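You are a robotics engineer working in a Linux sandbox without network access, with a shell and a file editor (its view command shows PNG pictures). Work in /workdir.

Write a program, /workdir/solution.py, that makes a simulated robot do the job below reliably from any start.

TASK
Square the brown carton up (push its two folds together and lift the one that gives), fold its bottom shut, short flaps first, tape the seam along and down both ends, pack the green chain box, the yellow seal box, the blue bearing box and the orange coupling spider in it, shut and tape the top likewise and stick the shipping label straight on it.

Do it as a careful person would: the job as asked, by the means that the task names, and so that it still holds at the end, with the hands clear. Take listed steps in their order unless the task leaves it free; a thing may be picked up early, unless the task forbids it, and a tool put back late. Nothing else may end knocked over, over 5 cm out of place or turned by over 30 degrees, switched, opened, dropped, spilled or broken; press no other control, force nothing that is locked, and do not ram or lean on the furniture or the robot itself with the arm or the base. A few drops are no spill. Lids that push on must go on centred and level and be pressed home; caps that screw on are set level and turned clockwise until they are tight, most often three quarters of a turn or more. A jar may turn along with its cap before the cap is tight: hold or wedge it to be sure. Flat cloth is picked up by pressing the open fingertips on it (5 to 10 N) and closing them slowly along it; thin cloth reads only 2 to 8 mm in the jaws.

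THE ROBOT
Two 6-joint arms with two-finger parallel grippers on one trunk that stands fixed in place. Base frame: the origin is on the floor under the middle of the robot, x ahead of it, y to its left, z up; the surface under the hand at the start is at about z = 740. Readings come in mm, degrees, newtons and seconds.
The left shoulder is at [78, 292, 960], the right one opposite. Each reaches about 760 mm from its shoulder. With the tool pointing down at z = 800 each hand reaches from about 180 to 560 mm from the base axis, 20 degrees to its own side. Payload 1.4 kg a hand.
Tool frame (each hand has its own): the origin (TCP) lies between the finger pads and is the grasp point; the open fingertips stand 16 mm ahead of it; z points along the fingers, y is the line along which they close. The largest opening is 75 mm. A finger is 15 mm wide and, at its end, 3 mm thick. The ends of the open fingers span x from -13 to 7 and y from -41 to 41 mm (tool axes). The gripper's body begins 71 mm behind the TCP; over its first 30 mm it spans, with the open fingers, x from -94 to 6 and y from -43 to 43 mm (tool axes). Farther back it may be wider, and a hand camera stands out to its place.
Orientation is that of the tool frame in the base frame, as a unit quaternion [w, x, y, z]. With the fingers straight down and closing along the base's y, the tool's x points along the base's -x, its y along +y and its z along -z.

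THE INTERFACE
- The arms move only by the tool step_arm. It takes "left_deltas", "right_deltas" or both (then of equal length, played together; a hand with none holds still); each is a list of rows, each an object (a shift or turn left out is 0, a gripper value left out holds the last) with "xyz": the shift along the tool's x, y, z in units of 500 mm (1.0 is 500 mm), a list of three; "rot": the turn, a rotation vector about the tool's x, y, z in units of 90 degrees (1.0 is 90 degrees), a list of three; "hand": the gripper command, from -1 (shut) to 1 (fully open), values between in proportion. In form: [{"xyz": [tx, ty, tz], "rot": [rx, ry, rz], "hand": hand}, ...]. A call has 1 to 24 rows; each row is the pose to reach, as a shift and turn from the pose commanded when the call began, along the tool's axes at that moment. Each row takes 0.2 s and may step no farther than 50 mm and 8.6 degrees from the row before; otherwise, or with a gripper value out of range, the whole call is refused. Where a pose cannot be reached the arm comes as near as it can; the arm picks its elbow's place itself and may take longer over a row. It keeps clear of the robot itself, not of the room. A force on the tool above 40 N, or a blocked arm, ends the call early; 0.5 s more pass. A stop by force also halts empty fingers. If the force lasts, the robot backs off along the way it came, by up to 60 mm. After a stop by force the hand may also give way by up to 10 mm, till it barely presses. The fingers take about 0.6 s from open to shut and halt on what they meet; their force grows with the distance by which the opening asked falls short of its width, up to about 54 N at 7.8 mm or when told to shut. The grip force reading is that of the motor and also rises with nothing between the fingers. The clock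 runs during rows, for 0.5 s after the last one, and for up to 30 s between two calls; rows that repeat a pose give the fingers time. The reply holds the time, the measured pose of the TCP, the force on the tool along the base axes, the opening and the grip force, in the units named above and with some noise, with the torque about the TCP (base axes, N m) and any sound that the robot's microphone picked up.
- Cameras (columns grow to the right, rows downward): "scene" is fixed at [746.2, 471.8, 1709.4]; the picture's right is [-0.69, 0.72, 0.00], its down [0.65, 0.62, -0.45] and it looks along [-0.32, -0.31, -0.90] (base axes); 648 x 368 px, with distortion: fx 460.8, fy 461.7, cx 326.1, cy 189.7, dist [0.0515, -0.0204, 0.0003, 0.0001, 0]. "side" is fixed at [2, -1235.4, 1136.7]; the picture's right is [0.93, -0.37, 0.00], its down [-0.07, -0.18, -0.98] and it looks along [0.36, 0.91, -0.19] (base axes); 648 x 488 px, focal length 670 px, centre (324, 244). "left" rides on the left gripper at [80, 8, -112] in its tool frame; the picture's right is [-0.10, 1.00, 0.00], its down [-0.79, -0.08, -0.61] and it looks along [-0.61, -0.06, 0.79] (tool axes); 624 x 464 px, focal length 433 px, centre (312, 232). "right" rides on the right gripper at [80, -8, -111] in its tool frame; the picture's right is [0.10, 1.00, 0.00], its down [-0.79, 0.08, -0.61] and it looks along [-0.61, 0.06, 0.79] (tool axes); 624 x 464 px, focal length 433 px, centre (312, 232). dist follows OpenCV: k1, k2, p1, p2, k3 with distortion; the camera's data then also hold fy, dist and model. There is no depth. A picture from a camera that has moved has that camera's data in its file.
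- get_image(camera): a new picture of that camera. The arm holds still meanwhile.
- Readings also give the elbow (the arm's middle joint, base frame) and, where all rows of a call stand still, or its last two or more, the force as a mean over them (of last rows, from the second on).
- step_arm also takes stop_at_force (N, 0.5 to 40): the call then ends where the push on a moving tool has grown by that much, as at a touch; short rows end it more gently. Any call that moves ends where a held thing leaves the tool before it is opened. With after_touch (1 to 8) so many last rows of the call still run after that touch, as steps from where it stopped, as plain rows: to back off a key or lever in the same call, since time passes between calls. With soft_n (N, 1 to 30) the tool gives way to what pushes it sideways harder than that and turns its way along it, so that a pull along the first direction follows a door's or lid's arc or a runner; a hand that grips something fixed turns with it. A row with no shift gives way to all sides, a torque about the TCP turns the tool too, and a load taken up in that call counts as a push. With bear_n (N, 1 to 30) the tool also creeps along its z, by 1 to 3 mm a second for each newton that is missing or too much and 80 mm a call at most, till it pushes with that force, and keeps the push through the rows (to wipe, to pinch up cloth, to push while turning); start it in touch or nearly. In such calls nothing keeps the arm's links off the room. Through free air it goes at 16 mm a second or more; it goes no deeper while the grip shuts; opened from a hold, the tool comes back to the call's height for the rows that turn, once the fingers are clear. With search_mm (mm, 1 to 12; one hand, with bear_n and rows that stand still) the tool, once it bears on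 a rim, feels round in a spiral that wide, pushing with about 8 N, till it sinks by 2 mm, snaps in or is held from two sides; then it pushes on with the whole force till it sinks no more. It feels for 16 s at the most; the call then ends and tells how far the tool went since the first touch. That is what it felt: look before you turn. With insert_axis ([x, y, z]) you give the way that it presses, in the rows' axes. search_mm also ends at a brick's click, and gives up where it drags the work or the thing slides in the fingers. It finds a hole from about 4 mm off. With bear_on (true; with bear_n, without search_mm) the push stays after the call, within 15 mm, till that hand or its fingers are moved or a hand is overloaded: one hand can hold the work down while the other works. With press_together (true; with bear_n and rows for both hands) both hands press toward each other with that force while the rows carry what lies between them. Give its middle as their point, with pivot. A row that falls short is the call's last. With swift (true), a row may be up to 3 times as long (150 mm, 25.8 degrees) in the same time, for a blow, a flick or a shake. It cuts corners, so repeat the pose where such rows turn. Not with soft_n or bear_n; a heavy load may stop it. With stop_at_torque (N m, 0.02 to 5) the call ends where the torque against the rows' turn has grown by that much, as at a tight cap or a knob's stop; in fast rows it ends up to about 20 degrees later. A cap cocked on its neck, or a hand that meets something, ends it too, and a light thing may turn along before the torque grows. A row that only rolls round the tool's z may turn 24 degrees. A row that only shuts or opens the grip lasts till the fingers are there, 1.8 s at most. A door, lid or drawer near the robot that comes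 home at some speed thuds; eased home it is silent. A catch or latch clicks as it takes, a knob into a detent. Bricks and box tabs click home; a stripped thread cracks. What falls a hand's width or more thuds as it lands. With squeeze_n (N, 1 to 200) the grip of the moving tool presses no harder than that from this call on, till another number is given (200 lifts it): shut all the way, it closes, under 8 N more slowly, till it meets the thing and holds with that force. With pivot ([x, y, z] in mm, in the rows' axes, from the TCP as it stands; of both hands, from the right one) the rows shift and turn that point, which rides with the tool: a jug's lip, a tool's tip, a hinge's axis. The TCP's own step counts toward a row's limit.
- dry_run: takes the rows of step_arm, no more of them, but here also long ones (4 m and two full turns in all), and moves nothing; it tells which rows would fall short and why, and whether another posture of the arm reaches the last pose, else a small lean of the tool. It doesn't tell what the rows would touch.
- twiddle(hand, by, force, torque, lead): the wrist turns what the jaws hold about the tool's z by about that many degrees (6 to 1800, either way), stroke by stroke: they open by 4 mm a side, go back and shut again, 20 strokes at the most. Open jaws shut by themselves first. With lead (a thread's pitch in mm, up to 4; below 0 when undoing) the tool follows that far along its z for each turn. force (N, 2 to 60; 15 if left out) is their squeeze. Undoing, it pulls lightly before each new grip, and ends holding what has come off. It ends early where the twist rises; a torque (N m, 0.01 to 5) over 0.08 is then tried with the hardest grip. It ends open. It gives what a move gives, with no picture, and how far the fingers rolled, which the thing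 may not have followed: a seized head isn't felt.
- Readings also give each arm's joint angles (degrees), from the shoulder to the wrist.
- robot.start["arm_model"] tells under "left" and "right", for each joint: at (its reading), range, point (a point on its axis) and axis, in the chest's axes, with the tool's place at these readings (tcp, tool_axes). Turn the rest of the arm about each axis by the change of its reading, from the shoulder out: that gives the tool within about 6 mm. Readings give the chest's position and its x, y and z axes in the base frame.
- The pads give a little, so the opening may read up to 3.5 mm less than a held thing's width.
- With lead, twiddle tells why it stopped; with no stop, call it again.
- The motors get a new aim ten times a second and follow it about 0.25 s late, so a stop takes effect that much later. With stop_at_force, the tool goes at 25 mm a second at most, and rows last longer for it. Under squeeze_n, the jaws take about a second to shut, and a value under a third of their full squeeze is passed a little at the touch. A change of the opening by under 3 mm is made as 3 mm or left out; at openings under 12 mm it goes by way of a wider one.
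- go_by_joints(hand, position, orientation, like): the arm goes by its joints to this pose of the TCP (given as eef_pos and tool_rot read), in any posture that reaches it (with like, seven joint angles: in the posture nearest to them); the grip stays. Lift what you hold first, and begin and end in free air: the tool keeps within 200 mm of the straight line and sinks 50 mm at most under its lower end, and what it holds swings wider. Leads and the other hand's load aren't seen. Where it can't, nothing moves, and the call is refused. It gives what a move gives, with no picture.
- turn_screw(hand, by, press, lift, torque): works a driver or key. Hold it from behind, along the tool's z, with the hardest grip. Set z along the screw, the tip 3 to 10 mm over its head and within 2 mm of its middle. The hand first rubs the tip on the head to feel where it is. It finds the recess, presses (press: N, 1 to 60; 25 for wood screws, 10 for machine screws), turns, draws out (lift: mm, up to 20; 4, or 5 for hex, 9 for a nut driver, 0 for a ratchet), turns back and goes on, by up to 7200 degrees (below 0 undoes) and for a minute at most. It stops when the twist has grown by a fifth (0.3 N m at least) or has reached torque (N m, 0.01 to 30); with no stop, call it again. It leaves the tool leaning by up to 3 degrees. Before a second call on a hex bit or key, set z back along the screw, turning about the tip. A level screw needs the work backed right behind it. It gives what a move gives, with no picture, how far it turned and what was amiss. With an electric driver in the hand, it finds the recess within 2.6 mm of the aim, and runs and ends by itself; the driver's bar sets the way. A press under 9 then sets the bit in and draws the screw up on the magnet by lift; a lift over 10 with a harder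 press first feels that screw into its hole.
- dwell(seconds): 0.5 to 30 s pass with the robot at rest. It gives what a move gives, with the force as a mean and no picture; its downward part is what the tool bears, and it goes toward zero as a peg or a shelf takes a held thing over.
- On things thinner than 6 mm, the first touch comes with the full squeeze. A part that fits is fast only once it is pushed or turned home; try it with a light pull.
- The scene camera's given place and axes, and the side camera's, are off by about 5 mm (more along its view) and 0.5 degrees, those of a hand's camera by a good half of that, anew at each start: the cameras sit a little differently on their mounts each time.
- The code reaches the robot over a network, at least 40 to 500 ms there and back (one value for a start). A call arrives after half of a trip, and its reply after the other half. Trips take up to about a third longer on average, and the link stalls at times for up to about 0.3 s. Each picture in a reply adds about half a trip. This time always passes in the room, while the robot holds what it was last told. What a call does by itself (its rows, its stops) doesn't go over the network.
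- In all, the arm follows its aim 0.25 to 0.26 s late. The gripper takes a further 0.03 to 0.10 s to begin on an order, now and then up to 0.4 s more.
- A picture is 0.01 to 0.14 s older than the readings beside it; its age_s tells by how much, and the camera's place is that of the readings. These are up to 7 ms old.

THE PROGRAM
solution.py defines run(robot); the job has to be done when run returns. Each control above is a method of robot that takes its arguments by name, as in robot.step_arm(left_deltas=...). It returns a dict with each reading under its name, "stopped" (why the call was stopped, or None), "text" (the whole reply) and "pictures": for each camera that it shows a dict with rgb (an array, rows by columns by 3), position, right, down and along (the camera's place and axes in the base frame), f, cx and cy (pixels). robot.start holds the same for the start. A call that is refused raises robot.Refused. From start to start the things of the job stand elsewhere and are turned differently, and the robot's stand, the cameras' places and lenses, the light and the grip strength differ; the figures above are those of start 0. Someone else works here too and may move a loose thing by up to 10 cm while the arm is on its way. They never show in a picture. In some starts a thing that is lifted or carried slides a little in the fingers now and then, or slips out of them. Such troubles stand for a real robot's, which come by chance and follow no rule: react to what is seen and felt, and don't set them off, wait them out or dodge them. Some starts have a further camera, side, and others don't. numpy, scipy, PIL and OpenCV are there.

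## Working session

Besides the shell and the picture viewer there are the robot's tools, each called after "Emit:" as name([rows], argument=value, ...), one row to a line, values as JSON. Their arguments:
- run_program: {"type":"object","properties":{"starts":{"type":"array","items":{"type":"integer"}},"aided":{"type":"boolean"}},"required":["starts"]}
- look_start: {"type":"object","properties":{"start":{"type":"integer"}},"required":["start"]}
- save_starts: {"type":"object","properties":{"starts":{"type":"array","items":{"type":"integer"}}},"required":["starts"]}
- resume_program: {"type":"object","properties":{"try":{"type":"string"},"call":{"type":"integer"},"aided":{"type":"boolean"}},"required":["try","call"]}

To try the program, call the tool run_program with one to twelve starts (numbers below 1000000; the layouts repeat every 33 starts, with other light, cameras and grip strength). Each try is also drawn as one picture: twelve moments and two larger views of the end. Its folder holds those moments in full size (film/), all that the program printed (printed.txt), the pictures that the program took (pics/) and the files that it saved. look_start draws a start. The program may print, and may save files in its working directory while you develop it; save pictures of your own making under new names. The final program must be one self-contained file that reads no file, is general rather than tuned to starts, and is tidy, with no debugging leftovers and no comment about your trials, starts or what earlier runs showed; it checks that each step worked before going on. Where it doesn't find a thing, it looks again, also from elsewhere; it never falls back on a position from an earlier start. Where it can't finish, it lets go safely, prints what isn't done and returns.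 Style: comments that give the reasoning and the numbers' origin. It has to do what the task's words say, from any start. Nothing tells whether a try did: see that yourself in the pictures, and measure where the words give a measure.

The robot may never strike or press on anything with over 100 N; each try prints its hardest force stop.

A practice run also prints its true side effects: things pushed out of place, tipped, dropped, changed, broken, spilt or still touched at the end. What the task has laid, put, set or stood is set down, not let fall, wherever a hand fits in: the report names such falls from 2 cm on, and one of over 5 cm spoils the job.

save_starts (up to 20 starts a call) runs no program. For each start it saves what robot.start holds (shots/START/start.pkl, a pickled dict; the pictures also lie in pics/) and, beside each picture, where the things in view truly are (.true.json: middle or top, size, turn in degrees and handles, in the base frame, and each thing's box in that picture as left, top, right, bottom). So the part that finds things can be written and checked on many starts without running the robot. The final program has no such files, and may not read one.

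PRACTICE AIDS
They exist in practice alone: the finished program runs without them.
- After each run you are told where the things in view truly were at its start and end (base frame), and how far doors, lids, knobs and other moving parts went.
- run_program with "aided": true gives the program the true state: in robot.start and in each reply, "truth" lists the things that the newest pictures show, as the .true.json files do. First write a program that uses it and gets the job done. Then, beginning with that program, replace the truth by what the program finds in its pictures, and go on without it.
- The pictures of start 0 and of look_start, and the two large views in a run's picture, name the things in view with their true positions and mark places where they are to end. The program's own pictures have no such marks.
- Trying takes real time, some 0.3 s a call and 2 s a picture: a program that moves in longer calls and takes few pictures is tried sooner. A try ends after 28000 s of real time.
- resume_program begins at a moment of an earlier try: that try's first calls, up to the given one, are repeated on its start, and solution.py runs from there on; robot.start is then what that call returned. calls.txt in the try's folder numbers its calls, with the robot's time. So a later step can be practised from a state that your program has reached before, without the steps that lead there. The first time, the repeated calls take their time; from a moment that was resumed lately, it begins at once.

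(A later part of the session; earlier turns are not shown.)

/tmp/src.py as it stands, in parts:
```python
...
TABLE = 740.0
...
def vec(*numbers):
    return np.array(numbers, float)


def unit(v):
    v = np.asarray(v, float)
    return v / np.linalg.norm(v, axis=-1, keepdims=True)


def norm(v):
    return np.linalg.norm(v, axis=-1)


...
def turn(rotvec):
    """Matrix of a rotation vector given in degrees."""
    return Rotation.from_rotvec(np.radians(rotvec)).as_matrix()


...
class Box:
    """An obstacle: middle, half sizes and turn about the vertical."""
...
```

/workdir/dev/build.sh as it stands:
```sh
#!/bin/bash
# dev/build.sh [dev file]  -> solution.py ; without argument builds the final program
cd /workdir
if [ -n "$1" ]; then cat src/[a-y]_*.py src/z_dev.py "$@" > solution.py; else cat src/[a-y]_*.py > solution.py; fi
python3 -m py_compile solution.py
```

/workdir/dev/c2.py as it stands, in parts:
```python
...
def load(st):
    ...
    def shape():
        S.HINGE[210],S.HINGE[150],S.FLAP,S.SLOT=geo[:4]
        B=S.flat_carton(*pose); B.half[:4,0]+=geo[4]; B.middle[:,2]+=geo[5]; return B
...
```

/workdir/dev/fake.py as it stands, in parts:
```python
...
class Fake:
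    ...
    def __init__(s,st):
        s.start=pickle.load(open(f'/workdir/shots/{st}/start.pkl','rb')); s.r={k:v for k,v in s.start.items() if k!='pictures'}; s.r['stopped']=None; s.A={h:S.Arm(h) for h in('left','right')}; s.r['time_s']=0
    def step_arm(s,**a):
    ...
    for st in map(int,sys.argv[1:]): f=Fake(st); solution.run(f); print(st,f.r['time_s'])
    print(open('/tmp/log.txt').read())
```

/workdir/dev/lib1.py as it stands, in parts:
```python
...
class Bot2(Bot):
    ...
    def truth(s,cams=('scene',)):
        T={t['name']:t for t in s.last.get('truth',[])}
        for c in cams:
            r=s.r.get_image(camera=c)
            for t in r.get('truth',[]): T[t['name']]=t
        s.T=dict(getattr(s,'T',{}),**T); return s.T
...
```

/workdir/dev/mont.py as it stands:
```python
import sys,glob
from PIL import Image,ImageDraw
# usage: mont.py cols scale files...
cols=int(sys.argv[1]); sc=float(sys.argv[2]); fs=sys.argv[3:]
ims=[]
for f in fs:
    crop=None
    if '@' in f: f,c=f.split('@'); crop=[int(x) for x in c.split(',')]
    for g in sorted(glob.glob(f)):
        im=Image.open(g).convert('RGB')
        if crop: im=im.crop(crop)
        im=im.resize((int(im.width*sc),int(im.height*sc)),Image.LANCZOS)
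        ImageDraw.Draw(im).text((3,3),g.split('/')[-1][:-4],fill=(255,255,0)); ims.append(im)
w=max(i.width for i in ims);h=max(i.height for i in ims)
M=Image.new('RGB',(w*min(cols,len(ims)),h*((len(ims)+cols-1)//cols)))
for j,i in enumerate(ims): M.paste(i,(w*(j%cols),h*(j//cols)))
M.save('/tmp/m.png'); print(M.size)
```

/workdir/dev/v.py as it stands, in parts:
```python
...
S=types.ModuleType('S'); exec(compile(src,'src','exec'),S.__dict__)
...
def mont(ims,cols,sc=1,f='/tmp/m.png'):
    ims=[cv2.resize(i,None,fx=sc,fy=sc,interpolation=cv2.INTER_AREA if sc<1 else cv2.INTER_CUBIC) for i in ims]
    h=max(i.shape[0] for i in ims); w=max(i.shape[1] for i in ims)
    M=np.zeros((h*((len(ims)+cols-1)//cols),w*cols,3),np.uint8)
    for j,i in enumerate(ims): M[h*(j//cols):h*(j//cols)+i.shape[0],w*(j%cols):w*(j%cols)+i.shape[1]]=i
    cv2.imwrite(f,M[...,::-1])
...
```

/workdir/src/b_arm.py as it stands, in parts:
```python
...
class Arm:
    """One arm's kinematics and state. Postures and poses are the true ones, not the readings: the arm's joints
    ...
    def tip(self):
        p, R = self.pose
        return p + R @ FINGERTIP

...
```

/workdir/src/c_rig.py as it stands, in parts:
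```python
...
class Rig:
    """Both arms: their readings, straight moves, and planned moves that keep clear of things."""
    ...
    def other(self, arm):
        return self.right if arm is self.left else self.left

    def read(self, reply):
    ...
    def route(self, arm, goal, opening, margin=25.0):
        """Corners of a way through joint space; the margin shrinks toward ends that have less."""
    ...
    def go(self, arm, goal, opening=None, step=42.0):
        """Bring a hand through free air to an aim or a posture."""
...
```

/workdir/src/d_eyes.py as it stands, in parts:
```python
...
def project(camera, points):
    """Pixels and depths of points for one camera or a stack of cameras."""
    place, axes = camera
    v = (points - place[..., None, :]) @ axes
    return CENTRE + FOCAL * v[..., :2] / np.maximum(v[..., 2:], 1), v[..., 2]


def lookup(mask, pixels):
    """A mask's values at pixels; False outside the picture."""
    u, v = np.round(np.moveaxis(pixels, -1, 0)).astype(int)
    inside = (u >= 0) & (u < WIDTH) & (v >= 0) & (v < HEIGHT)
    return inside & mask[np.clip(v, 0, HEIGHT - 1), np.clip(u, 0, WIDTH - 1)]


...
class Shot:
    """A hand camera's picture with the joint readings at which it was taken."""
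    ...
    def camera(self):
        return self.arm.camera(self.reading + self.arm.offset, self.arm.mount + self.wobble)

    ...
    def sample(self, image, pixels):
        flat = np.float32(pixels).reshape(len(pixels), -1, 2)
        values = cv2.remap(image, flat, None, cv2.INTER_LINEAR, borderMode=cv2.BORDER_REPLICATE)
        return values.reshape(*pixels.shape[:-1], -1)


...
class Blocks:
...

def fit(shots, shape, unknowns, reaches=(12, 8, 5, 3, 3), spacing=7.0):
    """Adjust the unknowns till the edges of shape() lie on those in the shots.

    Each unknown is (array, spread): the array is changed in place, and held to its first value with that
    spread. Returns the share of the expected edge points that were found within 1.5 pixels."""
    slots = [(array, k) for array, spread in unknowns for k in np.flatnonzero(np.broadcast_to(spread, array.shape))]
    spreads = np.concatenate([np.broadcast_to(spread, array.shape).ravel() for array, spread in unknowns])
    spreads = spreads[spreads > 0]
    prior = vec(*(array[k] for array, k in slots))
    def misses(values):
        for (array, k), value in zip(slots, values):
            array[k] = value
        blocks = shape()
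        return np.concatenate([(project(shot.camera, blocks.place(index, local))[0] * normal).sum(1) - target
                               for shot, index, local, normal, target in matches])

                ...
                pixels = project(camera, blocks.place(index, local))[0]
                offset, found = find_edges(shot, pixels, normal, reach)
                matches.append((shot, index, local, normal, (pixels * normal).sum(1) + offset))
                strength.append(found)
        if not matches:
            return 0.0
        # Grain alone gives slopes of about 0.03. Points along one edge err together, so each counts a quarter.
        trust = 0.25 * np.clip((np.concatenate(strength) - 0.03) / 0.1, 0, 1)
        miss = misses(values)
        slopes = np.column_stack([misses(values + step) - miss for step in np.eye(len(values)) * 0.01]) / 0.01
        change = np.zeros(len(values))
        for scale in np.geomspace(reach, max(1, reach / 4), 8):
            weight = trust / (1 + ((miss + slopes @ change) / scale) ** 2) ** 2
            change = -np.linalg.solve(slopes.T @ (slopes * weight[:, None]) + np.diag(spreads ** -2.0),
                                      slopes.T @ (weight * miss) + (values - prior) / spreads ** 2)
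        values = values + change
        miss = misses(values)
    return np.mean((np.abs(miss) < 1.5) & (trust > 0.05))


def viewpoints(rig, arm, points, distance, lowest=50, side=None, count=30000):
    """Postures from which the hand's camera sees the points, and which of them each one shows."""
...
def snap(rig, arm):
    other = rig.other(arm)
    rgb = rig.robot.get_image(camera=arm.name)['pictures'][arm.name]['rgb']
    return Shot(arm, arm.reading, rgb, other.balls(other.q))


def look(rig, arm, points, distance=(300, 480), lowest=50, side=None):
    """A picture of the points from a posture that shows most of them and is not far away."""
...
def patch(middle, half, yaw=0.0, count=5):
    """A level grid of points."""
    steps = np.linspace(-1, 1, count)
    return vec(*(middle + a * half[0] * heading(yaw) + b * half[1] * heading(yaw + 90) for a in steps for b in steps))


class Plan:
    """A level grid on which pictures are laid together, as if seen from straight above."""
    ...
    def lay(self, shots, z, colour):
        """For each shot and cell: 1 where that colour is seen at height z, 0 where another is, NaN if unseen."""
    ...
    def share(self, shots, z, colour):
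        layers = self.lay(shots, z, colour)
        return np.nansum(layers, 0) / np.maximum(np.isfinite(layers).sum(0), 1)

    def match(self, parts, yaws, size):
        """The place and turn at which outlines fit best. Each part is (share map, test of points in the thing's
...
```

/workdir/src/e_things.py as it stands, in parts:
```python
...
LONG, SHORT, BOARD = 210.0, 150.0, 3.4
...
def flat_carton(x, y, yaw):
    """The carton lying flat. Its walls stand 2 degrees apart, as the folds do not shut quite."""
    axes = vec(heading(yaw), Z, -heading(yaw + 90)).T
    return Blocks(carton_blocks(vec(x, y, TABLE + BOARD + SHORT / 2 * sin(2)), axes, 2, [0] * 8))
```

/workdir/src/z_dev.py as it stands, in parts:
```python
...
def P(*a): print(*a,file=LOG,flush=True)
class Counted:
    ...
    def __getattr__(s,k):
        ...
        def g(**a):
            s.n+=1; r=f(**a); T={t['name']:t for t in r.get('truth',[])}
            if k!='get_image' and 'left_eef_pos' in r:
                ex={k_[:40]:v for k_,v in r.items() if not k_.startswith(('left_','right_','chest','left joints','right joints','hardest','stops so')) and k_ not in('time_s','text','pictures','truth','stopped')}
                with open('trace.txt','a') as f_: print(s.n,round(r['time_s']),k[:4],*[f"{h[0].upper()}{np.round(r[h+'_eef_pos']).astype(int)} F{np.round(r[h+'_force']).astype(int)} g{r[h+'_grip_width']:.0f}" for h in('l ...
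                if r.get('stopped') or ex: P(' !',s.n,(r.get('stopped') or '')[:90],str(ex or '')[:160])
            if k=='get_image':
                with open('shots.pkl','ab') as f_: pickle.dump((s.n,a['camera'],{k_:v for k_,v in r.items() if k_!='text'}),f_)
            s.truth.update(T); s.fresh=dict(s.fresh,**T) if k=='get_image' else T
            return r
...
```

```bash
cd /workdir && python3 - <<'EOF'
s=open('dev/fake.py').read()
s=s.replace("if k!='pictures'}","if k.startswith(('left_','right_'))}").replace("print(open('/tmp/log.txt').read())","print(open('/tmp/log.txt').read()[-1500:])")
open('dev/fake.py','w').write(s)
s=open('src/z_dev.py').read()
s=s.replace("not in('time_s',","not in('arm_model','time_s',")
open('src/z_dev.py','w').write(s)
EOF
cat >> src/e_things.py <<'EOF'


def rectangle(length, width, x=0.0, y=0.0):
    return lambda u, v: (np.abs(u - x) < length / 2) & (np.abs(v - y) < width / 2)


# Colours as tests on (lightness, redness, yellowness) against the bench top; limits from pictures in many lights.
COLOURS = {
    'brown': lambda light, red, yellow: (np.abs(red) < 0.3) & (yellow > -0.3) & (yellow < 0.45),
    'card': lambda light, red, yellow: (np.abs(red + 0.05) < 0.25) & (yellow > 0.09) & (yellow < 0.45),
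    'green': lambda light, red, yellow: (red < -0.9) & (yellow > -0.4),
    'yellow': lambda light, red, yellow: (yellow > 0.5) & (red < 0.1),
    'blue': lambda light, red, yellow: (red < -0.8) & (yellow < -0.75),
    'orange': lambda light, red, yellow: (red > 0.35) & (yellow > 0.2),
    'red': lambda light, red, yellow: (red > 0.6) & (yellow < 0.15),
    'white': lambda light, red, yellow: (light > 0.1) & (red < -0.25) & (red > -0.9) & (yellow < -0.1),
}
EOF
cat > src/f_survey.py <<'EOF'
# -------------------------------------------------------------------- survey

REST = vec(-10, -30, 75, 80, 90, 0)     # a posture high up and out of the other arm's way
BENCH = Plan((130, -720), (900, 720), 5.0)
WOBBLE = vec(1, 1, 1, 0.2, 0.2, 0.2)    # what a calibrated camera still errs from picture to picture
# The two fingertips' outlines in the left hand's picture, in pixels from the middle of each tip.
TIP_OUTLINES = vec([(-42.7, 53), (-4.5, 0.2), (4.7, 1), (12.5, 26), (13.3, 69)],
                   [(-1.5, 70), (-6.3, 27.8), (-4.2, 1.3), (4.5, -0.2), (46, 47.8)])


def overview(rig, arm):
    """Four pictures that cover an arm's half of the bench."""
    rig.go(rig.other(arm), REST, 75)
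    shots = [look(rig, arm, patch(vec(x, y * arm.side, TABLE), (160, 190)), (400, 520), 45)
             for x, y in ((330, 450), (620, 450), (620, 120), (330, 120))]
    # The bench top is the commonest brown; the carton is yellower, hence a lower percentile there.
    tones = np.concatenate([shot.tones[shot.clear] for shot in shots])
    brown = tones[(np.abs(tones[:, 1:] - 0.62) < 0.32).all(1)]
    arm.bench_tone = vec(*(np.percentile(brown[:, k], share) for k, share in enumerate((50, 50, 40))))
    return shots


def measure_mount(arm, shots):
    """Where the camera sits on its hand, from where the open fingertips appear."""
    p, R = arm.pose
    tips = p + vec((6, -39 * arm.side, 16), (6, 39 * arm.side, 16)) @ R.T

    def pixels(shift):
        return project(arm.camera(arm.q, np.r_[shift, 0, 0, 0]), tips)[0]

    found = []
    for expected, corners in zip(pixels([0, 0, 0]), TIP_OUTLINES * (arm.side, 1)):
        points = np.concatenate([np.linspace(a, b, 8)[1:-1] for a, b in zip(corners, corners[1:])])
        normals = np.repeat(unit(np.diff(corners, axis=0)) @ vec([0, 1], [-1, 0]), 6, 0)
        places = expected + np.stack(np.meshgrid(*[np.arange(-28, 28.1, 0.5)] * 2), -1).reshape(-1, 1, 2)
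        contrast = sum(np.minimum(norm(shot.sample(shot.tones, places + points + normals)
                                       - shot.sample(shot.tones, places + points - normals)), 1).mean(1)
                       for shot in shots)
        found.append(places[contrast.argmax(), 0])
    arm.mount[:3] = least_squares(lambda shift: (pixels(shift) - found).ravel(), np.zeros(3)).x


def spot_flat_carton(shots):
    """Rough place and turn of the flat carton, up to a half turn."""
    card = BENCH.share(shots, TABLE + 8, COLOURS['card'])
    return BENCH.match([(card, rectangle(LONG + SHORT, 250))], range(-135, 45, 3), 260)[1]


def calibrate(rig, carton):
    """Find both arms' errors from pictures of the flat carton, taken in postures as unlike as can be.
    Moves `carton` (x, y, yaw) to its place and returns the pictures; None if they do not agree."""
    shots = []
    for arm in rig.arms[::-1]:
        rig.go(rig.other(arm), REST, 75)
        q, seen = viewpoints(rig, arm, patch(np.append(carton[:2], TABLE), (180, 125), carton[2]), (280, 460), 35,
                             count=80000)
        q = q[seen.mean(1) >= min(0.6, np.percentile(seen.mean(1), 70))]
        chosen = [q[0]]
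        while len(chosen) < 8:
            chosen.append(q[norm((q[:, None] - chosen) * (1, 1, 1, 1, 1, 0.6)).min(1).argmax()])
        for posture in sorted(chosen, key=lambda posture: posture[5]):
            if rig.route(arm, posture, 75) is not None:
                rig.go(arm, posture, 75)
                shots.append(snap(rig, arm))
        measure_mount(arm, [shot for shot in shots if shot.arm is arm])
    return shots if solve_errors(rig, shots, carton) else None


def solve_errors(rig, shots, carton):
    # Spreads: the joints, the mount and the base err about this much from start to start.
    errors = [unknown for arm in rig.arms for unknown in
              ((arm.offset, vec(0.7, 0.7, 0.7, 2, 2, 2)), (arm.mount, vec(0.5, 0.5, 0.5, 0.3, 0.3, 0.3)),
               (arm.seat, vec(6, 4, 4, 0.4, 0.7, 0)))]
    fit(shots, lambda: flat_carton(*carton), errors + [(carton, vec(15, 15, 3))], (45, 35, 25, 16, 10, 6, 4))
    # The slots between the flaps lie off the middle and tell the carton from its half-turned twin.
    shares = [[fit([shot], lambda: flat_carton(*carton + (0, 0, half)), [(shot.wobble, WOBBLE)], (4, 3), keep=False)
               for shot in shots] for half in (0, 180)]
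    carton[2] += 180 * np.mean(shares, 1).argmax()
    return np.percentile(np.max(shares, 0), 15) > 0.55
EOF
python3 - <<'EOF'
s=open('/workdir/src/d_eyes.py').read()
s=s.replace("def fit(shots, shape, unknowns, reaches=(12, 8, 5, 3, 3), spacing=7.0):","def fit(shots, shape, unknowns, reaches=(12, 8, 5, 3, 3), spacing=7.0, keep=True):")
s=s.replace('''        miss = misses(values)
    return np.mean(''','''        miss = misses(values)
    if not keep:
        misses(prior)
    return np.mean(''')
open('/workdir/src/d_eyes.py','w').write(s)
EOF
cat > dev/s2.py <<'EOF'
@guarded
def run(robot):
    r=Counted(robot); rig=Rig(r)
    rig.things['low']=Box((500,0,770),(400,700,60)); rig.things['card']=Box((850,50,900),(240,320,170))
    over=overview(rig,rig.left)+overview(rig,rig.right)
    c=spot_flat_carton(over); P(c); c0=c.copy()
    global solve_errors
    keep=[]; se=solve_errors
    def solve_errors(rig,shots,c): keep.extend(shots); return se(rig,shots,c)
    ok=calibrate(rig,c)
    P(ok is not None,c,r.truth.get('brown carton'),rig.reply['time_s'])
    for a in rig.arms: P(a.offset,a.seat,a.mount,a.bench_tone)
    pickle.dump(([(s.arm.name,s.reading,s.rgb,s.hiding) for s in over+keep],[(a.offset,a.seat,a.mount,a.bench_tone) for a in rig.arms],c0,c,r.truth),open('over.pkl','wb'))
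    os.remove('shots.pkl')
EOF
dev/build.sh dev/s2.py; cd dev; time python3 fake.py 1 2>&1 | tail -20 | cut -c1-200
```

```text
1 96.60000000000002
[305. 320.  -3.]
False [308.3 326.2  -2.9] None 96.60000000000002
[ 0.1  0.6 -0.2  1.5  0.7  0.9] [ 5.9 -4.   2.6 -0.1 -0.1  0. ] [-3.2  0.   7.7  0.4 -0.7  0. ] [4.8 0.5 0.6]
[ 1.   0.1 -0.5 -0.1  4.3 -1.6] [-6.4  3.6  0.5  0.1  0.7  0. ] [-0.1  0.4 -1.7 -0.7  0.2 -0.2] [4.8 0.6 0.8]

real	0m4.540s
user	0m5.414s
sys	0m0.216s
```

Emit:
run_program(starts=[0,16,17,23,24], aided=true)

```text
start 0: the program ran to its end; ended at 117 s after 56 calls; force stops 0; side effects: none; picture: runs/035_start0/film.png
truly, at the start (base frame, mm): brown carton middle [435.0, 64.0, 742.0], turned -67.0 degrees; green chain box middle [623.0, 223.0, 752.0], turned 82.0 degrees; brown carton inside top [394.0, 46.0, 818.0], turned -67.0 degrees; yellow seal box middle [391.0, 442.0, 755.0], turned -177.0 degrees; blue bearing box middle [383.0, 312.0, 750.0], turned 55.0 degrees; orange coupling spider middle [488.0, 451.0, 749.0], turned -32.0 degrees; shipping label middle [554.0, -435.0, 815.0], turned -97.0 degrees; brown carton front bottom flap middle [353.0, 29.0, 742.0], turned to 0.0 degrees (shut 90.0, open 0.0); brown carton left bottom flap middle [345.0, 58.0, 748.0], turned to 0.0 degrees (shut 90.0, open 0.0); brown carton back bottom flap middle [412.0, -109.0, 751.0], turned to 0.0 degrees (shut 90.0, open 0.0); brown carton right bottom flap middle [428.0, -135.0, 744.0], turned to -0.0 degrees (shut 90.0, open 0.0); brown carton left wall middle [423.0, 91.0, 748.0], turned to 2.0 degrees (shut 90.0, open 0.0); brown carton back wall middle [494.0, -74.0, 751.0], turned to 178.0 degrees (shut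 90.0, open 0.0); brown carton left top flap middle [501.0, 125.0, 748.0], turned to 0.0 degrees (shut 90.0, open 0.0); brown carton front top flap middle [516.0, 99.0, 742.0], turned to 0.0 degrees (shut 90.0, open 0.0); brown carton back top flap middle [575.0, -39.0, 751.0], turned to 0.0 degrees (shut 90.0, open 0.0)
truly, at the end (base frame, mm): green chain box middle [623.0, 223.0, 752.0], turned 82.0 degrees; brown carton inside top [394.0, 46.0, 818.0], turned -67.0 degrees; yellow seal box middle [391.0, 442.0, 755.0], turned -177.0 degrees; blue bearing box middle [383.0, 312.0, 750.0], turned 55.0 degrees; orange coupling spider middle [488.0, 451.0, 749.0], turned -32.0 degrees; shipping label middle [554.0, -435.0, 815.0], turned -97.0 degrees; brown carton back wall middle [494.0, -74.0, 751.0], turned to 178.0 degrees (shut 90.0, open 0.0); brown carton left wall middle [423.0, 91.0, 748.0], turned to 2.0 degrees (shut 90.0, open 0.0); brown carton back top flap middle [575.0, -39.0, 751.0], turned to 0.0 degrees (shut 90.0, open 0.0); brown carton front top flap middle [516.0, 99.0, 742.0], turned to 0.0 degrees (shut 90.0, open 0.0); brown carton left top flap middle [501.0, 125.0, 748.0], turned to 0.0 degrees (shut 90.0, open 0.0); brown carton back bottom flap middle [412.0, -109.0, 751.0], turned to 0.0 degrees (shut 90.0, open 0.0); brown carton front bottom flap middle [353.0, 29.0, 742.0], turned to 0.0 degrees (shut 90.0, open 0.0); brown carton left bottom flap middle [345.0, 58.0, 748.0], turned to 0.0 degrees (shut 90.0, open 0.0); brown carton right bottom flap middle [428.0, -135.0, 744.0], turned to -0.0 degrees (shut 90.0, open 0.0); red tape gun middle [496.0, -254.0, 769.0], turned -2.0 degrees
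truly, parts that move: brown carton front bottom flap turns from 90 (shut) to 0 (open) degrees: 0 at the start, 0 to 0 on the way, 0 at the end; brown carton left bottom flap turns from 90 (shut) to 0 (open) degrees: 0 at the start, 0 to 0 on the way, 0 at the end; brown carton back bottom flap turns from 90 (shut) to 0 (open) degrees: 0 at the start, 0 to 0 on the way, 0 at the end; brown carton right bottom flap turns from 90 (shut) to 0 (open) degrees: -0 at the start, -0 to -0 on the way, -0 at the end; brown carton left wall turns from 90 (shut) to 0 (open) degrees: 2 at the start, 2 to 2 on the way, 2 at the end; brown carton back wall turns from 90 (shut) to 0 (open) degrees: 178 at the start, 178 to 178 on the way, 178 at the end; brown carton left top flap turns from 90 (shut) to 0 (open) degrees: 0 at the start, 0 to 0 on the way, 0 at the end; brown carton front top flap turns from 90 (shut) to 0 (open) degrees: 0 at the start, 0 to 0 on the way, 0 at the end

start 16: the program ran to its end; ended at 109 s after 55 calls; force stops 0; side effects: none; picture: runs/035_start16/film.png
truly, at the start (base frame, mm): green chain box middle [561.0, 374.0, 752.0], turned -67.0 degrees; brown carton inside top [446.0, 78.0, 818.0], turned -90.0 degrees; yellow seal box middle [404.0, 454.0, 755.0], turned -96.0 degrees; blue bearing box middle [417.0, 240.0, 750.0], turned 106.0 degrees; orange coupling spider middle [520.0, 256.0, 749.0], turned 25.0 degrees; shipping label middle [434.0, -434.0, 815.0], turned -90.0 degrees; brown carton back bottom flap middle [403.0, -72.0, 751.0], turned to 0.0 degrees (shut 90.0, open 0.0); brown carton right bottom flap middle [407.0, -102.0, 744.0], turned to -0.0 degrees (shut 90.0, open 0.0); brown carton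 front bottom flap middle [402.0, 78.0, 742.0], turned to 0.0 degrees (shut 90.0, open 0.0); brown carton left bottom flap middle [406.0, 108.0, 748.0], turned to 0.0 degrees (shut 90.0, open 0.0); brown carton back wall middle [492.0, -72.0, 751.0], turned to 178.0 degrees (shut 90.0, open 0.0); brown carton left wall middle [491.0, 108.0, 748.0], turned to 2.0 degrees (shut 90.0, open 0.0); red tape gun middle [462.0, -245.0, 769.0], turned -4.0 degrees; brown carton back top flap middle [581.0, -71.0, 751.0], turned to 0.0 degrees (shut 90.0, open 0.0); brown carton front top flap middle [580.0, 79.0, 742.0], turned to 0.0 degrees (shut 90.0, open 0.0); brown carton left top flap middle [576.0, 109.0, 748.0], turned to 0.0 degrees (shut 90.0, open 0.0)
truly, at the end (base frame, mm): brown carton middle [491.0, 78.0, 742.0], turned -90.0 degrees; green chain box middle [561.0, 374.0, 752.0], turned -67.0 degrees; brown carton inside top [446.0, 78.0, 818.0], turned -90.0 degrees; yellow seal box middle [404.0, 454.0, 755.0], turned -96.0 degrees; blue bearing box middle [417.0, 240.0, 750.0], turned 106.0 degrees; orange coupling spider middle [520.0, 256.0, 749.0], turned 25.0 degrees; shipping label middle [434.0, -434.0, 815.0], turned -90.0 degrees; brown carton left wall middle [491.0, 108.0, 748.0], turned to 2.0 degrees (shut 90.0, open 0.0); brown carton left bottom flap middle [406.0, 108.0, 748.0], turned to 0.0 degrees (shut 90.0, open 0.0); brown carton left top flap middle [576.0, 109.0, 748.0], turned to 0.0 degrees (shut 90.0, open 0.0); brown carton front bottom flap middle [402.0, 78.0, 742.0], turned to 0.0 degrees (shut 90.0, open 0.0); brown carton front top flap middle [580.0, 79.0, 742.0], turned to 0.0 degrees (shut 90.0, open 0.0); brown carton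 back wall middle [492.0, -72.0, 751.0], turned to 178.0 degrees (shut 90.0, open 0.0); carton leaflet middle [784.0, 95.0, 873.0], turned -89.0 degrees; brown carton back bottom flap middle [403.0, -72.0, 751.0], turned to 0.0 degrees (shut 90.0, open 0.0); brown carton back top flap middle [581.0, -71.0, 751.0], turned to 0.0 degrees (shut 90.0, open 0.0)
truly, parts that move: brown carton back bottom flap turns from 90 (shut) to 0 (open) degrees: 0 at the start, 0 to 0 on the way, 0 at the end; brown carton right bottom flap turns from 90 (shut) to 0 (open) degrees: -0 at the start, -0 to -0 on the way, -0 at the end; brown carton front bottom flap turns from 90 (shut) to 0 (open) degrees: 0 at the start, 0 to 0 on the way, 0 at the end; brown carton left bottom flap turns from 90 (shut) to 0 (open) degrees: 0 at the start, 0 to 0 on the way, 0 at the end; brown carton back wall turns from 90 (shut) to 0 (open) degrees: 178 at the start, 178 to 178 on the way, 178 at the end; brown carton left wall turns from 90 (shut) to 0 (open) degrees: 2 at the start, 2 to 2 on the way, 2 at the end; brown carton back top flap turns from 90 (shut) to 0 (open) degrees: 0 at the start, 0 to 0 on the way, 0 at the end; brown carton front top flap turns from 90 (shut) to 0 (open) degrees: 0 at the start, 0 to 0 on the way, 0 at the end

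start 17: the program ran to its end; ended at 94 s after 54 calls; force stops 0; side effects: none; picture: runs/035_start17/film.png
truly, at the start (base frame, mm): brown carton middle [461.0, 97.0, 742.0], turned -66.0 degrees; green chain box middle [470.0, 394.0, 752.0], turned 174.0 degrees; brown carton inside top [421.0, 79.0, 818.0], turned -66.0 degrees; yellow seal box middle [598.0, 308.0, 755.0], turned -13.0 degrees; blue bearing box middle [627.0, 459.0, 750.0], turned -10.0 degrees; orange coupling spider middle [653.0, 94.0, 749.0], turned -169.0 degrees; shipping label middle [478.0, -413.0, 815.0], turned -58.0 degrees; brown carton back bottom flap middle [442.0, -76.0, 751.0], turned to 0.0 degrees (shut 90.0, open 0.0); brown carton front bottom flap middle [380.0, 61.0, 742.0], turned to 0.0 degrees (shut 90.0, open 0.0); brown carton left bottom flap middle [371.0, 90.0, 748.0], turned to 0.0 degrees (shut 90.0, open 0.0); brown carton right bottom flap middle [458.0, -102.0, 744.0], turned to -0.0 degrees (shut 90.0, open 0.0); brown carton back wall middle [523.0, -39.0, 751.0], turned to 178.0 degrees (shut 90.0, open 0.0); brown carton left wall middle [449.0, 125.0, 748.0], turned to 2.0 degrees (shut 90.0, open 0.0); red tape gun middle [506.0, -234.0, 769.0], turned -2.0 degrees; brown carton back top flap middle [604.0, -2.0, 751.0], turned to 0.0 degrees (shut 90.0, open 0.0); brown carton left top flap middle [526.0, 160.0, 748.0], turned to 0.0 degrees (shut 90.0, open 0.0)
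truly, at the end (base frame, mm): brown carton middle [461.0, 97.0, 742.0], turned -66.0 degrees; green chain box middle [470.0, 394.0, 752.0], turned 174.0 degrees; brown carton inside top [421.0, 79.0, 818.0], turned -66.0 degrees; yellow seal box middle [598.0, 308.0, 755.0], turned -13.0 degrees; blue bearing box middle [627.0, 459.0, 750.0], turned -10.0 degrees; orange coupling spider middle [653.0, 94.0, 749.0], turned -169.0 degrees; shipping label middle [478.0, -413.0, 815.0], turned -58.0 degrees; brown carton left bottom flap middle [371.0, 90.0, 748.0], turned to 0.0 degrees (shut 90.0, open 0.0); brown carton front bottom flap middle [380.0, 61.0, 742.0], turned to 0.0 degrees (shut 90.0, open 0.0); brown carton left wall middle [449.0, 125.0, 748.0], turned to 2.0 degrees (shut 90.0, open 0.0); brown carton left top flap middle [526.0, 160.0, 748.0], turned to 0.0 degrees (shut 90.0, open 0.0); brown carton back bottom flap middle [442.0, -76.0, 751.0], turned to 0.0 degrees (shut 90.0, open 0.0); brown carton front top flap middle [542.0, 134.0, 742.0], turned to 0.0 degrees (shut 90.0, open 0.0); brown carton back wall middle [523.0, -39.0, 751.0], turned to 178.0 degrees (shut 90.0, open 0.0); brown carton right bottom flap middle [458.0, -102.0, 744.0], turned to -0.0 degrees (shut 90.0, open 0.0); brown carton back top flap middle [604.0, -2.0, 751.0], turned to 0.0 degrees (shut 90.0, open 0.0)
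truly, parts that move: brown carton back bottom flap turns from 90 (shut) to 0 (open) degrees: 0 at the start, 0 to 0 on the way, 0 at the end; brown carton front bottom flap turns from 90 (shut) to 0 (open) degrees: 0 at the start, 0 to 0 on the way, 0 at the end; brown carton left bottom flap turns from 90 (shut) to 0 (open) degrees: 0 at the start, 0 to 0 on the way, 0 at the end; brown carton right bottom flap turns from 90 (shut) to 0 (open) degrees: -0 at the start, -0 to -0 on the way, -0 at the end; brown carton back wall turns from 90 (shut) to 0 (open) degrees: 178 at the start, 178 to 178 on the way, 178 at the end; brown carton left wall turns from 90 (shut) to 0 (open) degrees: 2 at the start, 2 to 2 on the way, 2 at the end; brown carton back top flap turns from 90 (shut) to 0 (open) degrees: 0 at the start, 0 to 0 on the way, 0 at the end; brown carton left top flap turns from 90 (shut) to 0 (open) degrees: 0 at the start, 0 to 0 on the way, 0 at the end

start 23: the program ran to its end; ended at 115 s after 54 calls; force stops 0; side effects: none; picture: runs/035_start23/film.png
truly, at the start (base frame, mm): brown carton middle [346.0, 75.0, 742.0], turned -87.0 degrees; green chain box middle [442.0, 482.0, 752.0], turned 159.0 degrees; brown carton inside top [301.0, 72.0, 818.0], turned -87.0 degrees; yellow seal box middle [414.0, 312.0, 755.0], turned 7.0 degrees; blue bearing box middle [589.0, 173.0, 750.0], turned -46.0 degrees; orange coupling spider middle [380.0, 231.0, 749.0], turned -106.0 degrees; shipping label middle [550.0, -463.0, 815.0], turned -73.0 degrees; brown carton back bottom flap middle [266.0, -80.0, 751.0], turned to 0.0 degrees (shut 90.0, open 0.0); brown carton back wall middle [355.0, -75.0, 751.0], turned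 to 178.0 degrees (shut 90.0, open 0.0); brown carton front bottom flap middle [257.0, 70.0, 742.0], turned to 0.0 degrees (shut 90.0, open 0.0); brown carton right wall middle [356.0, -105.0, 744.0], turned to 2.0 degrees (shut 90.0, open 0.0); brown carton left bottom flap middle [259.0, 100.0, 748.0], turned to 0.0 degrees (shut 90.0, open 0.0); brown carton left wall middle [344.0, 105.0, 748.0], turned to 2.0 degrees (shut 90.0, open 0.0); brown carton back top flap middle [443.0, -70.0, 751.0], turned to 0.0 degrees (shut 90.0, open 0.0); brown carton front top flap middle [435.0, 80.0, 742.0], turned to 0.0 degrees (shut 90.0, open 0.0); brown carton left top flap middle [429.0, 110.0, 748.0], turned to 0.0 degrees (shut 90.0, open 0.0)
truly, at the end (base frame, mm): brown carton middle [346.0, 75.0, 742.0], turned -87.0 degrees; green chain box middle [442.0, 482.0, 752.0], turned 159.0 degrees; brown carton inside top [301.0, 72.0, 818.0], turned -87.0 degrees; yellow seal box middle [414.0, 312.0, 755.0], turned 7.0 degrees; blue bearing box middle [589.0, 173.0, 750.0], turned -46.0 degrees; orange coupling spider middle [380.0, 231.0, 749.0], turned -106.0 degrees; shipping label middle [550.0, -463.0, 815.0], turned -73.0 degrees; brown carton left top flap middle [429.0, 110.0, 748.0], turned to 0.0 degrees (shut 90.0, open 0.0); brown carton left wall middle [344.0, 105.0, 748.0], turned to 2.0 degrees (shut 90.0, open 0.0); brown carton front top flap middle [435.0, 80.0, 742.0], turned to 0.0 degrees (shut 90.0, open 0.0); brown carton left bottom flap middle [259.0, 100.0, 748.0], turned to 0.0 degrees (shut 90.0, open 0.0); brown carton front bottom flap middle [257.0, 70.0, 742.0], turned to 0.0 degrees (shut 90.0, open 0.0); brown carton back top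 flap middle [443.0, -70.0, 751.0], turned to 0.0 degrees (shut 90.0, open 0.0); brown carton back wall middle [355.0, -75.0, 751.0], turned to 178.0 degrees (shut 90.0, open 0.0); brown carton back bottom flap middle [266.0, -80.0, 751.0], turned to 0.0 degrees (shut 90.0, open 0.0); brown carton right wall middle [356.0, -105.0, 744.0], turned to 2.0 degrees (shut 90.0, open 0.0)
truly, parts that move: brown carton back bottom flap turns from 90 (shut) to 0 (open) degrees: 0 at the start, 0 to 0 on the way, 0 at the end; brown carton back wall turns from 90 (shut) to 0 (open) degrees: 178 at the start, 178 to 178 on the way, 178 at the end; brown carton front bottom flap turns from 90 (shut) to 0 (open) degrees: 0 at the start, 0 to 0 on the way, 0 at the end; brown carton right wall turns from 90 (shut) to 0 (open) degrees: 2 at the start, 2 to 2 on the way, 2 at the end; brown carton left bottom flap turns from 90 (shut) to 0 (open) degrees: 0 at the start, 0 to 0 on the way, 0 at the end; brown carton left wall turns from 90 (shut) to 0 (open) degrees: 2 at the start, 2 to 2 on the way, 2 at the end; brown carton back top flap turns from 90 (shut) to 0 (open) degrees: 0 at the start, 0 to 0 on the way, 0 at the end; brown carton front top flap turns from 90 (shut) to 0 (open) degrees: 0 at the start, 0 to 0 on the way, 0 at the end

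start 24: the program ran to its end; ended at 110 s after 55 calls; force stops 0; side effects: none; picture: runs/035_start24/film.png
truly, at the start (base frame, mm): brown carton middle [451.0, 103.0, 742.0], turned 1.0 degrees; green chain box middle [467.0, 452.0, 752.0], turned -124.0 degrees; brown carton inside top [451.0, 58.0, 818.0], turned 1.0 degrees; yellow seal box middle [368.0, 556.0, 755.0], turned 92.0 degrees; blue bearing box middle [624.0, 274.0, 750.0], turned -42.0 degrees; orange coupling spider middle [334.0, 457.0, 749.0], turned -38.0 degrees; shipping label middle [584.0, -383.0, 815.0], turned -86.0 degrees; brown carton left bottom flap middle [422.0, 17.0, 748.0], turned to 0.0 degrees (shut 90.0, open 0.0); brown carton front bottom flap middle [452.0, 14.0, 742.0], turned to 0.0 degrees (shut 90.0, open 0.0); brown carton left top flap middle [420.0, 187.0, 748.0], turned to 0.0 degrees (shut 90.0, open 0.0); brown carton left wall middle [421.0, 102.0, 748.0], turned to 2.0 degrees (shut 90.0, open 0.0); brown carton front top flap middle [450.0, 191.0, 742.0], turned to 0.0 degrees (shut 90.0, open 0.0); red tape gun middle [493.0, -171.0, 769.0], turned 3.0 degrees; brown carton back top flap middle [600.0, 193.0, 751.0], turned to 0.0 degrees (shut 90.0, open 0.0); brown carton back bottom flap middle [602.0, 16.0, 751.0], turned to 0.0 degrees (shut 90.0, open 0.0); brown carton back wall middle [601.0, 104.0, 751.0], turned to 178.0 degrees (shut 90.0, open 0.0)
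truly, at the end (base frame, mm): brown carton middle [451.0, 103.0, 742.0], turned 1.0 degrees; green chain box middle [467.0, 452.0, 752.0], turned -124.0 degrees; brown carton inside top [451.0, 58.0, 818.0], turned 1.0 degrees; yellow seal box middle [368.0, 556.0, 755.0], turned 92.0 degrees; blue bearing box middle [624.0, 274.0, 750.0], turned -42.0 degrees; orange coupling spider middle [334.0, 457.0, 749.0], turned -38.0 degrees; shipping label middle [584.0, -383.0, 815.0], turned -86.0 degrees; brown carton left top flap middle [420.0, 187.0, 748.0], turned to 0.0 degrees (shut 90.0, open 0.0); brown carton front top flap middle [450.0, 191.0, 742.0], turned to 0.0 degrees (shut 90.0, open 0.0); brown carton left wall middle [421.0, 102.0, 748.0], turned to 2.0 degrees (shut 90.0, open 0.0); brown carton left bottom flap middle [422.0, 17.0, 748.0], turned to 0.0 degrees (shut 90.0, open 0.0); brown carton back top flap middle [600.0, 193.0, 751.0], turned to 0.0 degrees (shut 90.0, open 0.0); brown carton front bottom flap middle [452.0, 14.0, 742.0], turned to 0.0 degrees (shut 90.0, open 0.0); brown carton back wall middle [601.0, 104.0, 751.0], turned to 178.0 degrees (shut 90.0, open 0.0); brown carton back bottom flap middle [602.0, 16.0, 751.0], turned to 0.0 degrees (shut 90.0, open 0.0); brown carton right bottom flap middle [632.0, 20.0, 744.0], turned to -0.0 degrees (shut 90.0, open 0.0)
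truly, parts that move: brown carton left bottom flap turns from 90 (shut) to 0 (open) degrees: 0 at the start, 0 to 0 on the way, 0 at the end; brown carton front bottom flap turns from 90 (shut) to 0 (open) degrees: 0 at the start, 0 to 0 on the way, 0 at the end; brown carton left top flap turns from 90 (shut) to 0 (open) degrees: 0 at the start, 0 to 0 on the way, 0 at the end; brown carton left wall turns from 90 (shut) to 0 (open) degrees: 2 at the start, 2 to 2 on the way, 2 at the end; brown carton front top flap turns from 90 (shut) to 0 (open) degrees: 0 at the start, 0 to 0 on the way, 0 at the end; brown carton back top flap turns from 90 (shut) to 0 (open) degrees: 0 at the start, 0 to 0 on the way, 0 at the end; brown carton back bottom flap turns from 90 (shut) to 0 (open) degrees: 0 at the start, 0 to 0 on the way, 0 at the end; brown carton back wall turns from 90 (shut) to 0 (open) degrees: 178 at the start, 178 to 178 on the way, 178 at the end
```

```bash
cd /workdir; for d in runs/035_*; do echo $d; cut -c1-200 $d/log.txt; done; python dev/mont.py 8 0.33 'runs/035_start16/pics/0[0-9][0-9]_[lr]*.png'
```

```text
runs/035_start0
[475. -10. -63.]
True [455.   -9.9 -67.4] {'name': 'brown carton', 'centre': [435.0, 64.0, 742.0], 'size': [210.0, 101.0, 4.0], 'yaw': -67.0, 'tilt': 0, 'foot_top_z': [740.0, 743.0]} 116.1
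[ 0.7  0.1  1.2 -0.4  0.4 -1.7] [-3.3 -0.9 -3.2 -0.2 -0.6  0. ] [-2.9  2.1  7.  -0.  -0.2  0.2] [5.  0.6 0.6]
[ 0.3  1.  -0.5  5.   1.6 -3.2] [ 6.5  0.9 -9.7 -0.7 -1.4  0. ] [ 4.8  0.2 -1.5 -0.   0.1  0. ] [4.9 0.6 0.6]
runs/035_start16
[490.   0. -90.]
True [492.7   3.8 -89.7] {'name': 'brown carton', 'centre': [491.0, 78.0, 742.0], 'size': [210.0, 101.0, 4.0], 'yaw': -90.0, 'tilt': 0, 'foot_top_z': [740.0, 743.0]} 108.5
[-0.7  0.5 -0.2  1.5 -0.7  2. ] [ 4.   0.9 -5.2 -0.3 -0.4  0. ] [-1.5  2.7 -1.2 -0.4 -0.5 -0. ] [5.1 0.5 0.6]
[-0.1  1.  -0.1 -1.4  0.1  1.3] [-4.5 -1.1 -0.9 -0.1 -0.8  0. ] [ 0.8 -2.   0.5 -0.1 -0.3  0.1] [5.  0.5 0.6]
runs/035_start17
[505.  10. -63.]
True [478.3  22.6 -66.2] {'name': 'brown carton', 'centre': [461.0, 97.0, 742.0], 'size': [210.0, 101.0, 4.0], 'yaw': -66.0, 'tilt': 0, 'foot_top_z': [740.0, 743.0]} 93.4
[ 0.2  0.6  0.3  2.3 -1.  -1. ] [ 0.8 -1.3 -5.2  0.1 -0.5  0. ] [-0.1 -1.2  3.5 -0.3 -0.5 -0.1] [5.  0.6 0.7]
[-0.   1.   0.2  4.9  1.9 -0.9] [ 3.4  0.4 -4.2 -0.7 -1.   0. ] [ 3.   0.6  0.2  0.2 -0.4 -0.1] [4.8 0.7 0.6]
runs/035_start23
[335.   5. -87.]
True [350.4  -2.3 -87. ] {'name': 'brown carton', 'centre': [346.0, 75.0, 742.0], 'size': [210.0, 101.0, 4.0], 'yaw': -87.0, 'tilt': 0, 'foot_top_z': [740.0, 743.0]} 114.5
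[-0.2 -0.8  0.5 -0.7 -0.6  2.1] [-0.4  0.1 -3.2  0.2  0.1  0. ] [-1.3 -0.7  1.4 -0.1 -0.4  0.1] [4.9 0.5 0.4]
[ 0.   0.3  0.6 -0.9  1.7  2.2] [-2.1  0.4 -1.8  0.  -0.6  0. ] [ 0.7  0.1 -2.3 -0.1 -0.2 -0. ] [4.8 0.4 0.4]
runs/035_start24
[525.  90.   3.]
True [519.5 104.    0.5] {'name': 'brown carton', 'centre': [451.0, 103.0, 742.0], 'size': [210.0, 101.0, 4.0], 'yaw': 1.0, 'tilt': 0, 'foot_top_z': [740.0, 743.0]} 110.1
[-0.4  0.6 -0.1  2.4 -0.2 -1.3] [ 1.2 -2.1 -6.3  0.3 -0.9  0. ] [-2.3  1.   0.2 -0.1 -0.4  0. ] [4.9 0.6 0.6]
[-0.4  0.9 -0.4  1.9 -0.8  1. ] [-0.3  1.1 -2.1 -0.7 -0.7  0. ] [-0.6 -1.6  2.3 -0.3 -0.5  0.1] [4.8 0.6 0.6]
(1640, 612)
```

View /tmp/m.png

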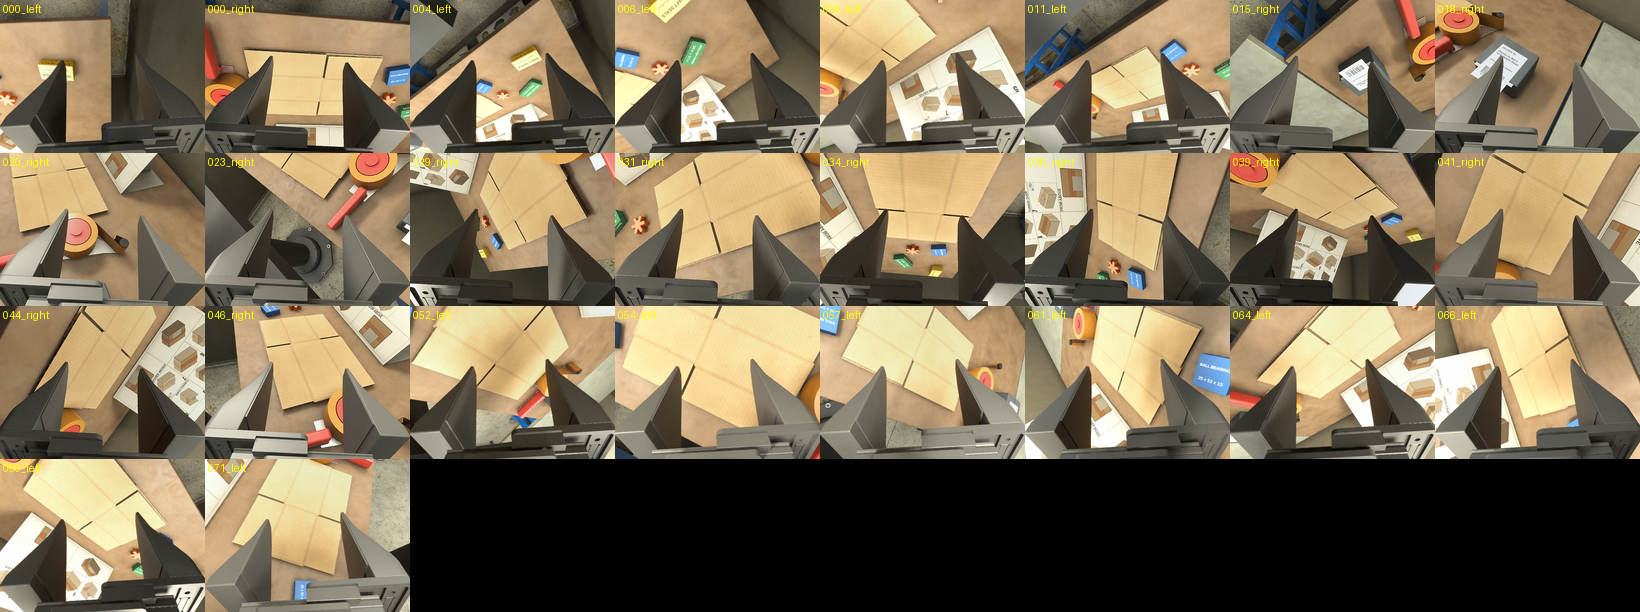

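```bash
cd /workdir && sed -i 's/vec(0.7, 0.7, 0.7, 2, 2, 2)/vec(0.7, 0.7, 0.7, 2.5, 2.5, 2.5)/' src/f_survey.py
cat >> dev/v.py <<'EOF'
def over(d):
    sh,cal,c0,c,T=pickle.load(open(f'/workdir/runs/{d}/over.pkl','rb')); arms={h:S.Arm(h) for h in('left','right')}
    for a,k in zip(arms.values(),cal): a.offset,a.seat,a.mount,a.bench_tone=k
    return arms,[S.Shot(arms[h],q,rgb,hid) for h,q,rgb,hid in sh],c,T
def ortho(shots,low,high,cell,z,yaw=0,org=(0,0),mode='median'):
    pl=S.Plan(low,high,cell); P=np.dstack([pl.xy@S.turn(S.Z*yaw)[:2,:2].T+org,np.full(pl.xy.shape[:2],z)]); L=[]
    for s in shots:
        uv=S.project(s.camera,P.reshape(-1,3))[0].reshape(pl.xy.shape); im=np.float32(s.sample(s.rgb,uv)); im[~S.lookup(s.clear,uv)]=np.nan; L.append(im)
    import warnings; warnings.simplefilter('ignore')
    return np.ascontiguousarray(np.uint8(np.nan_to_num(np.nanmedian(L,0)))[::-1,::-1])
EOF
cd dev; cat > k2.py <<'EOF'
from v import *
ims=[]
for st in (0,16,17,24):
    arms,shots,c,T=over(f'035_start{st}')
    ims.append(ortho(shots,(130,-720),(900,720),2.5,742))
    sh=lambda z,k: S.BENCH.share(shots,z,S.COLOURS[k])
    L=S.BENCH.lay(shots,741,S.COLOURS['brown']); free=np.nansum(L,0)/np.maximum(np.isfinite(L).sum(0),1)
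    m=np.dstack([free*.4]*3)
    for k,z,col in (('green',764,(0,1,0)),('yellow',770,(1,1,0)),('blue',760,(0,0,1)),('orange',758,(1,.5,0)),('red',784,(1,0,0))):
        m+=sh(z,k)[...,None]*col
    ims.append(cv2.resize(np.uint8(np.clip(m,0,1)*255)[::-1,::-1],None,fx=2,fy=2,interpolation=0))
    ims.append(cv2.resize(np.uint8(np.dstack([sh(815,'white'),sh(742,'white'),sh(742,'white')])*255)[::-1,::-1],None,fx=2,fy=2,interpolation=0))
mont(ims,3,1)
EOF
python3 k2.py
```

```text
(no output)
```

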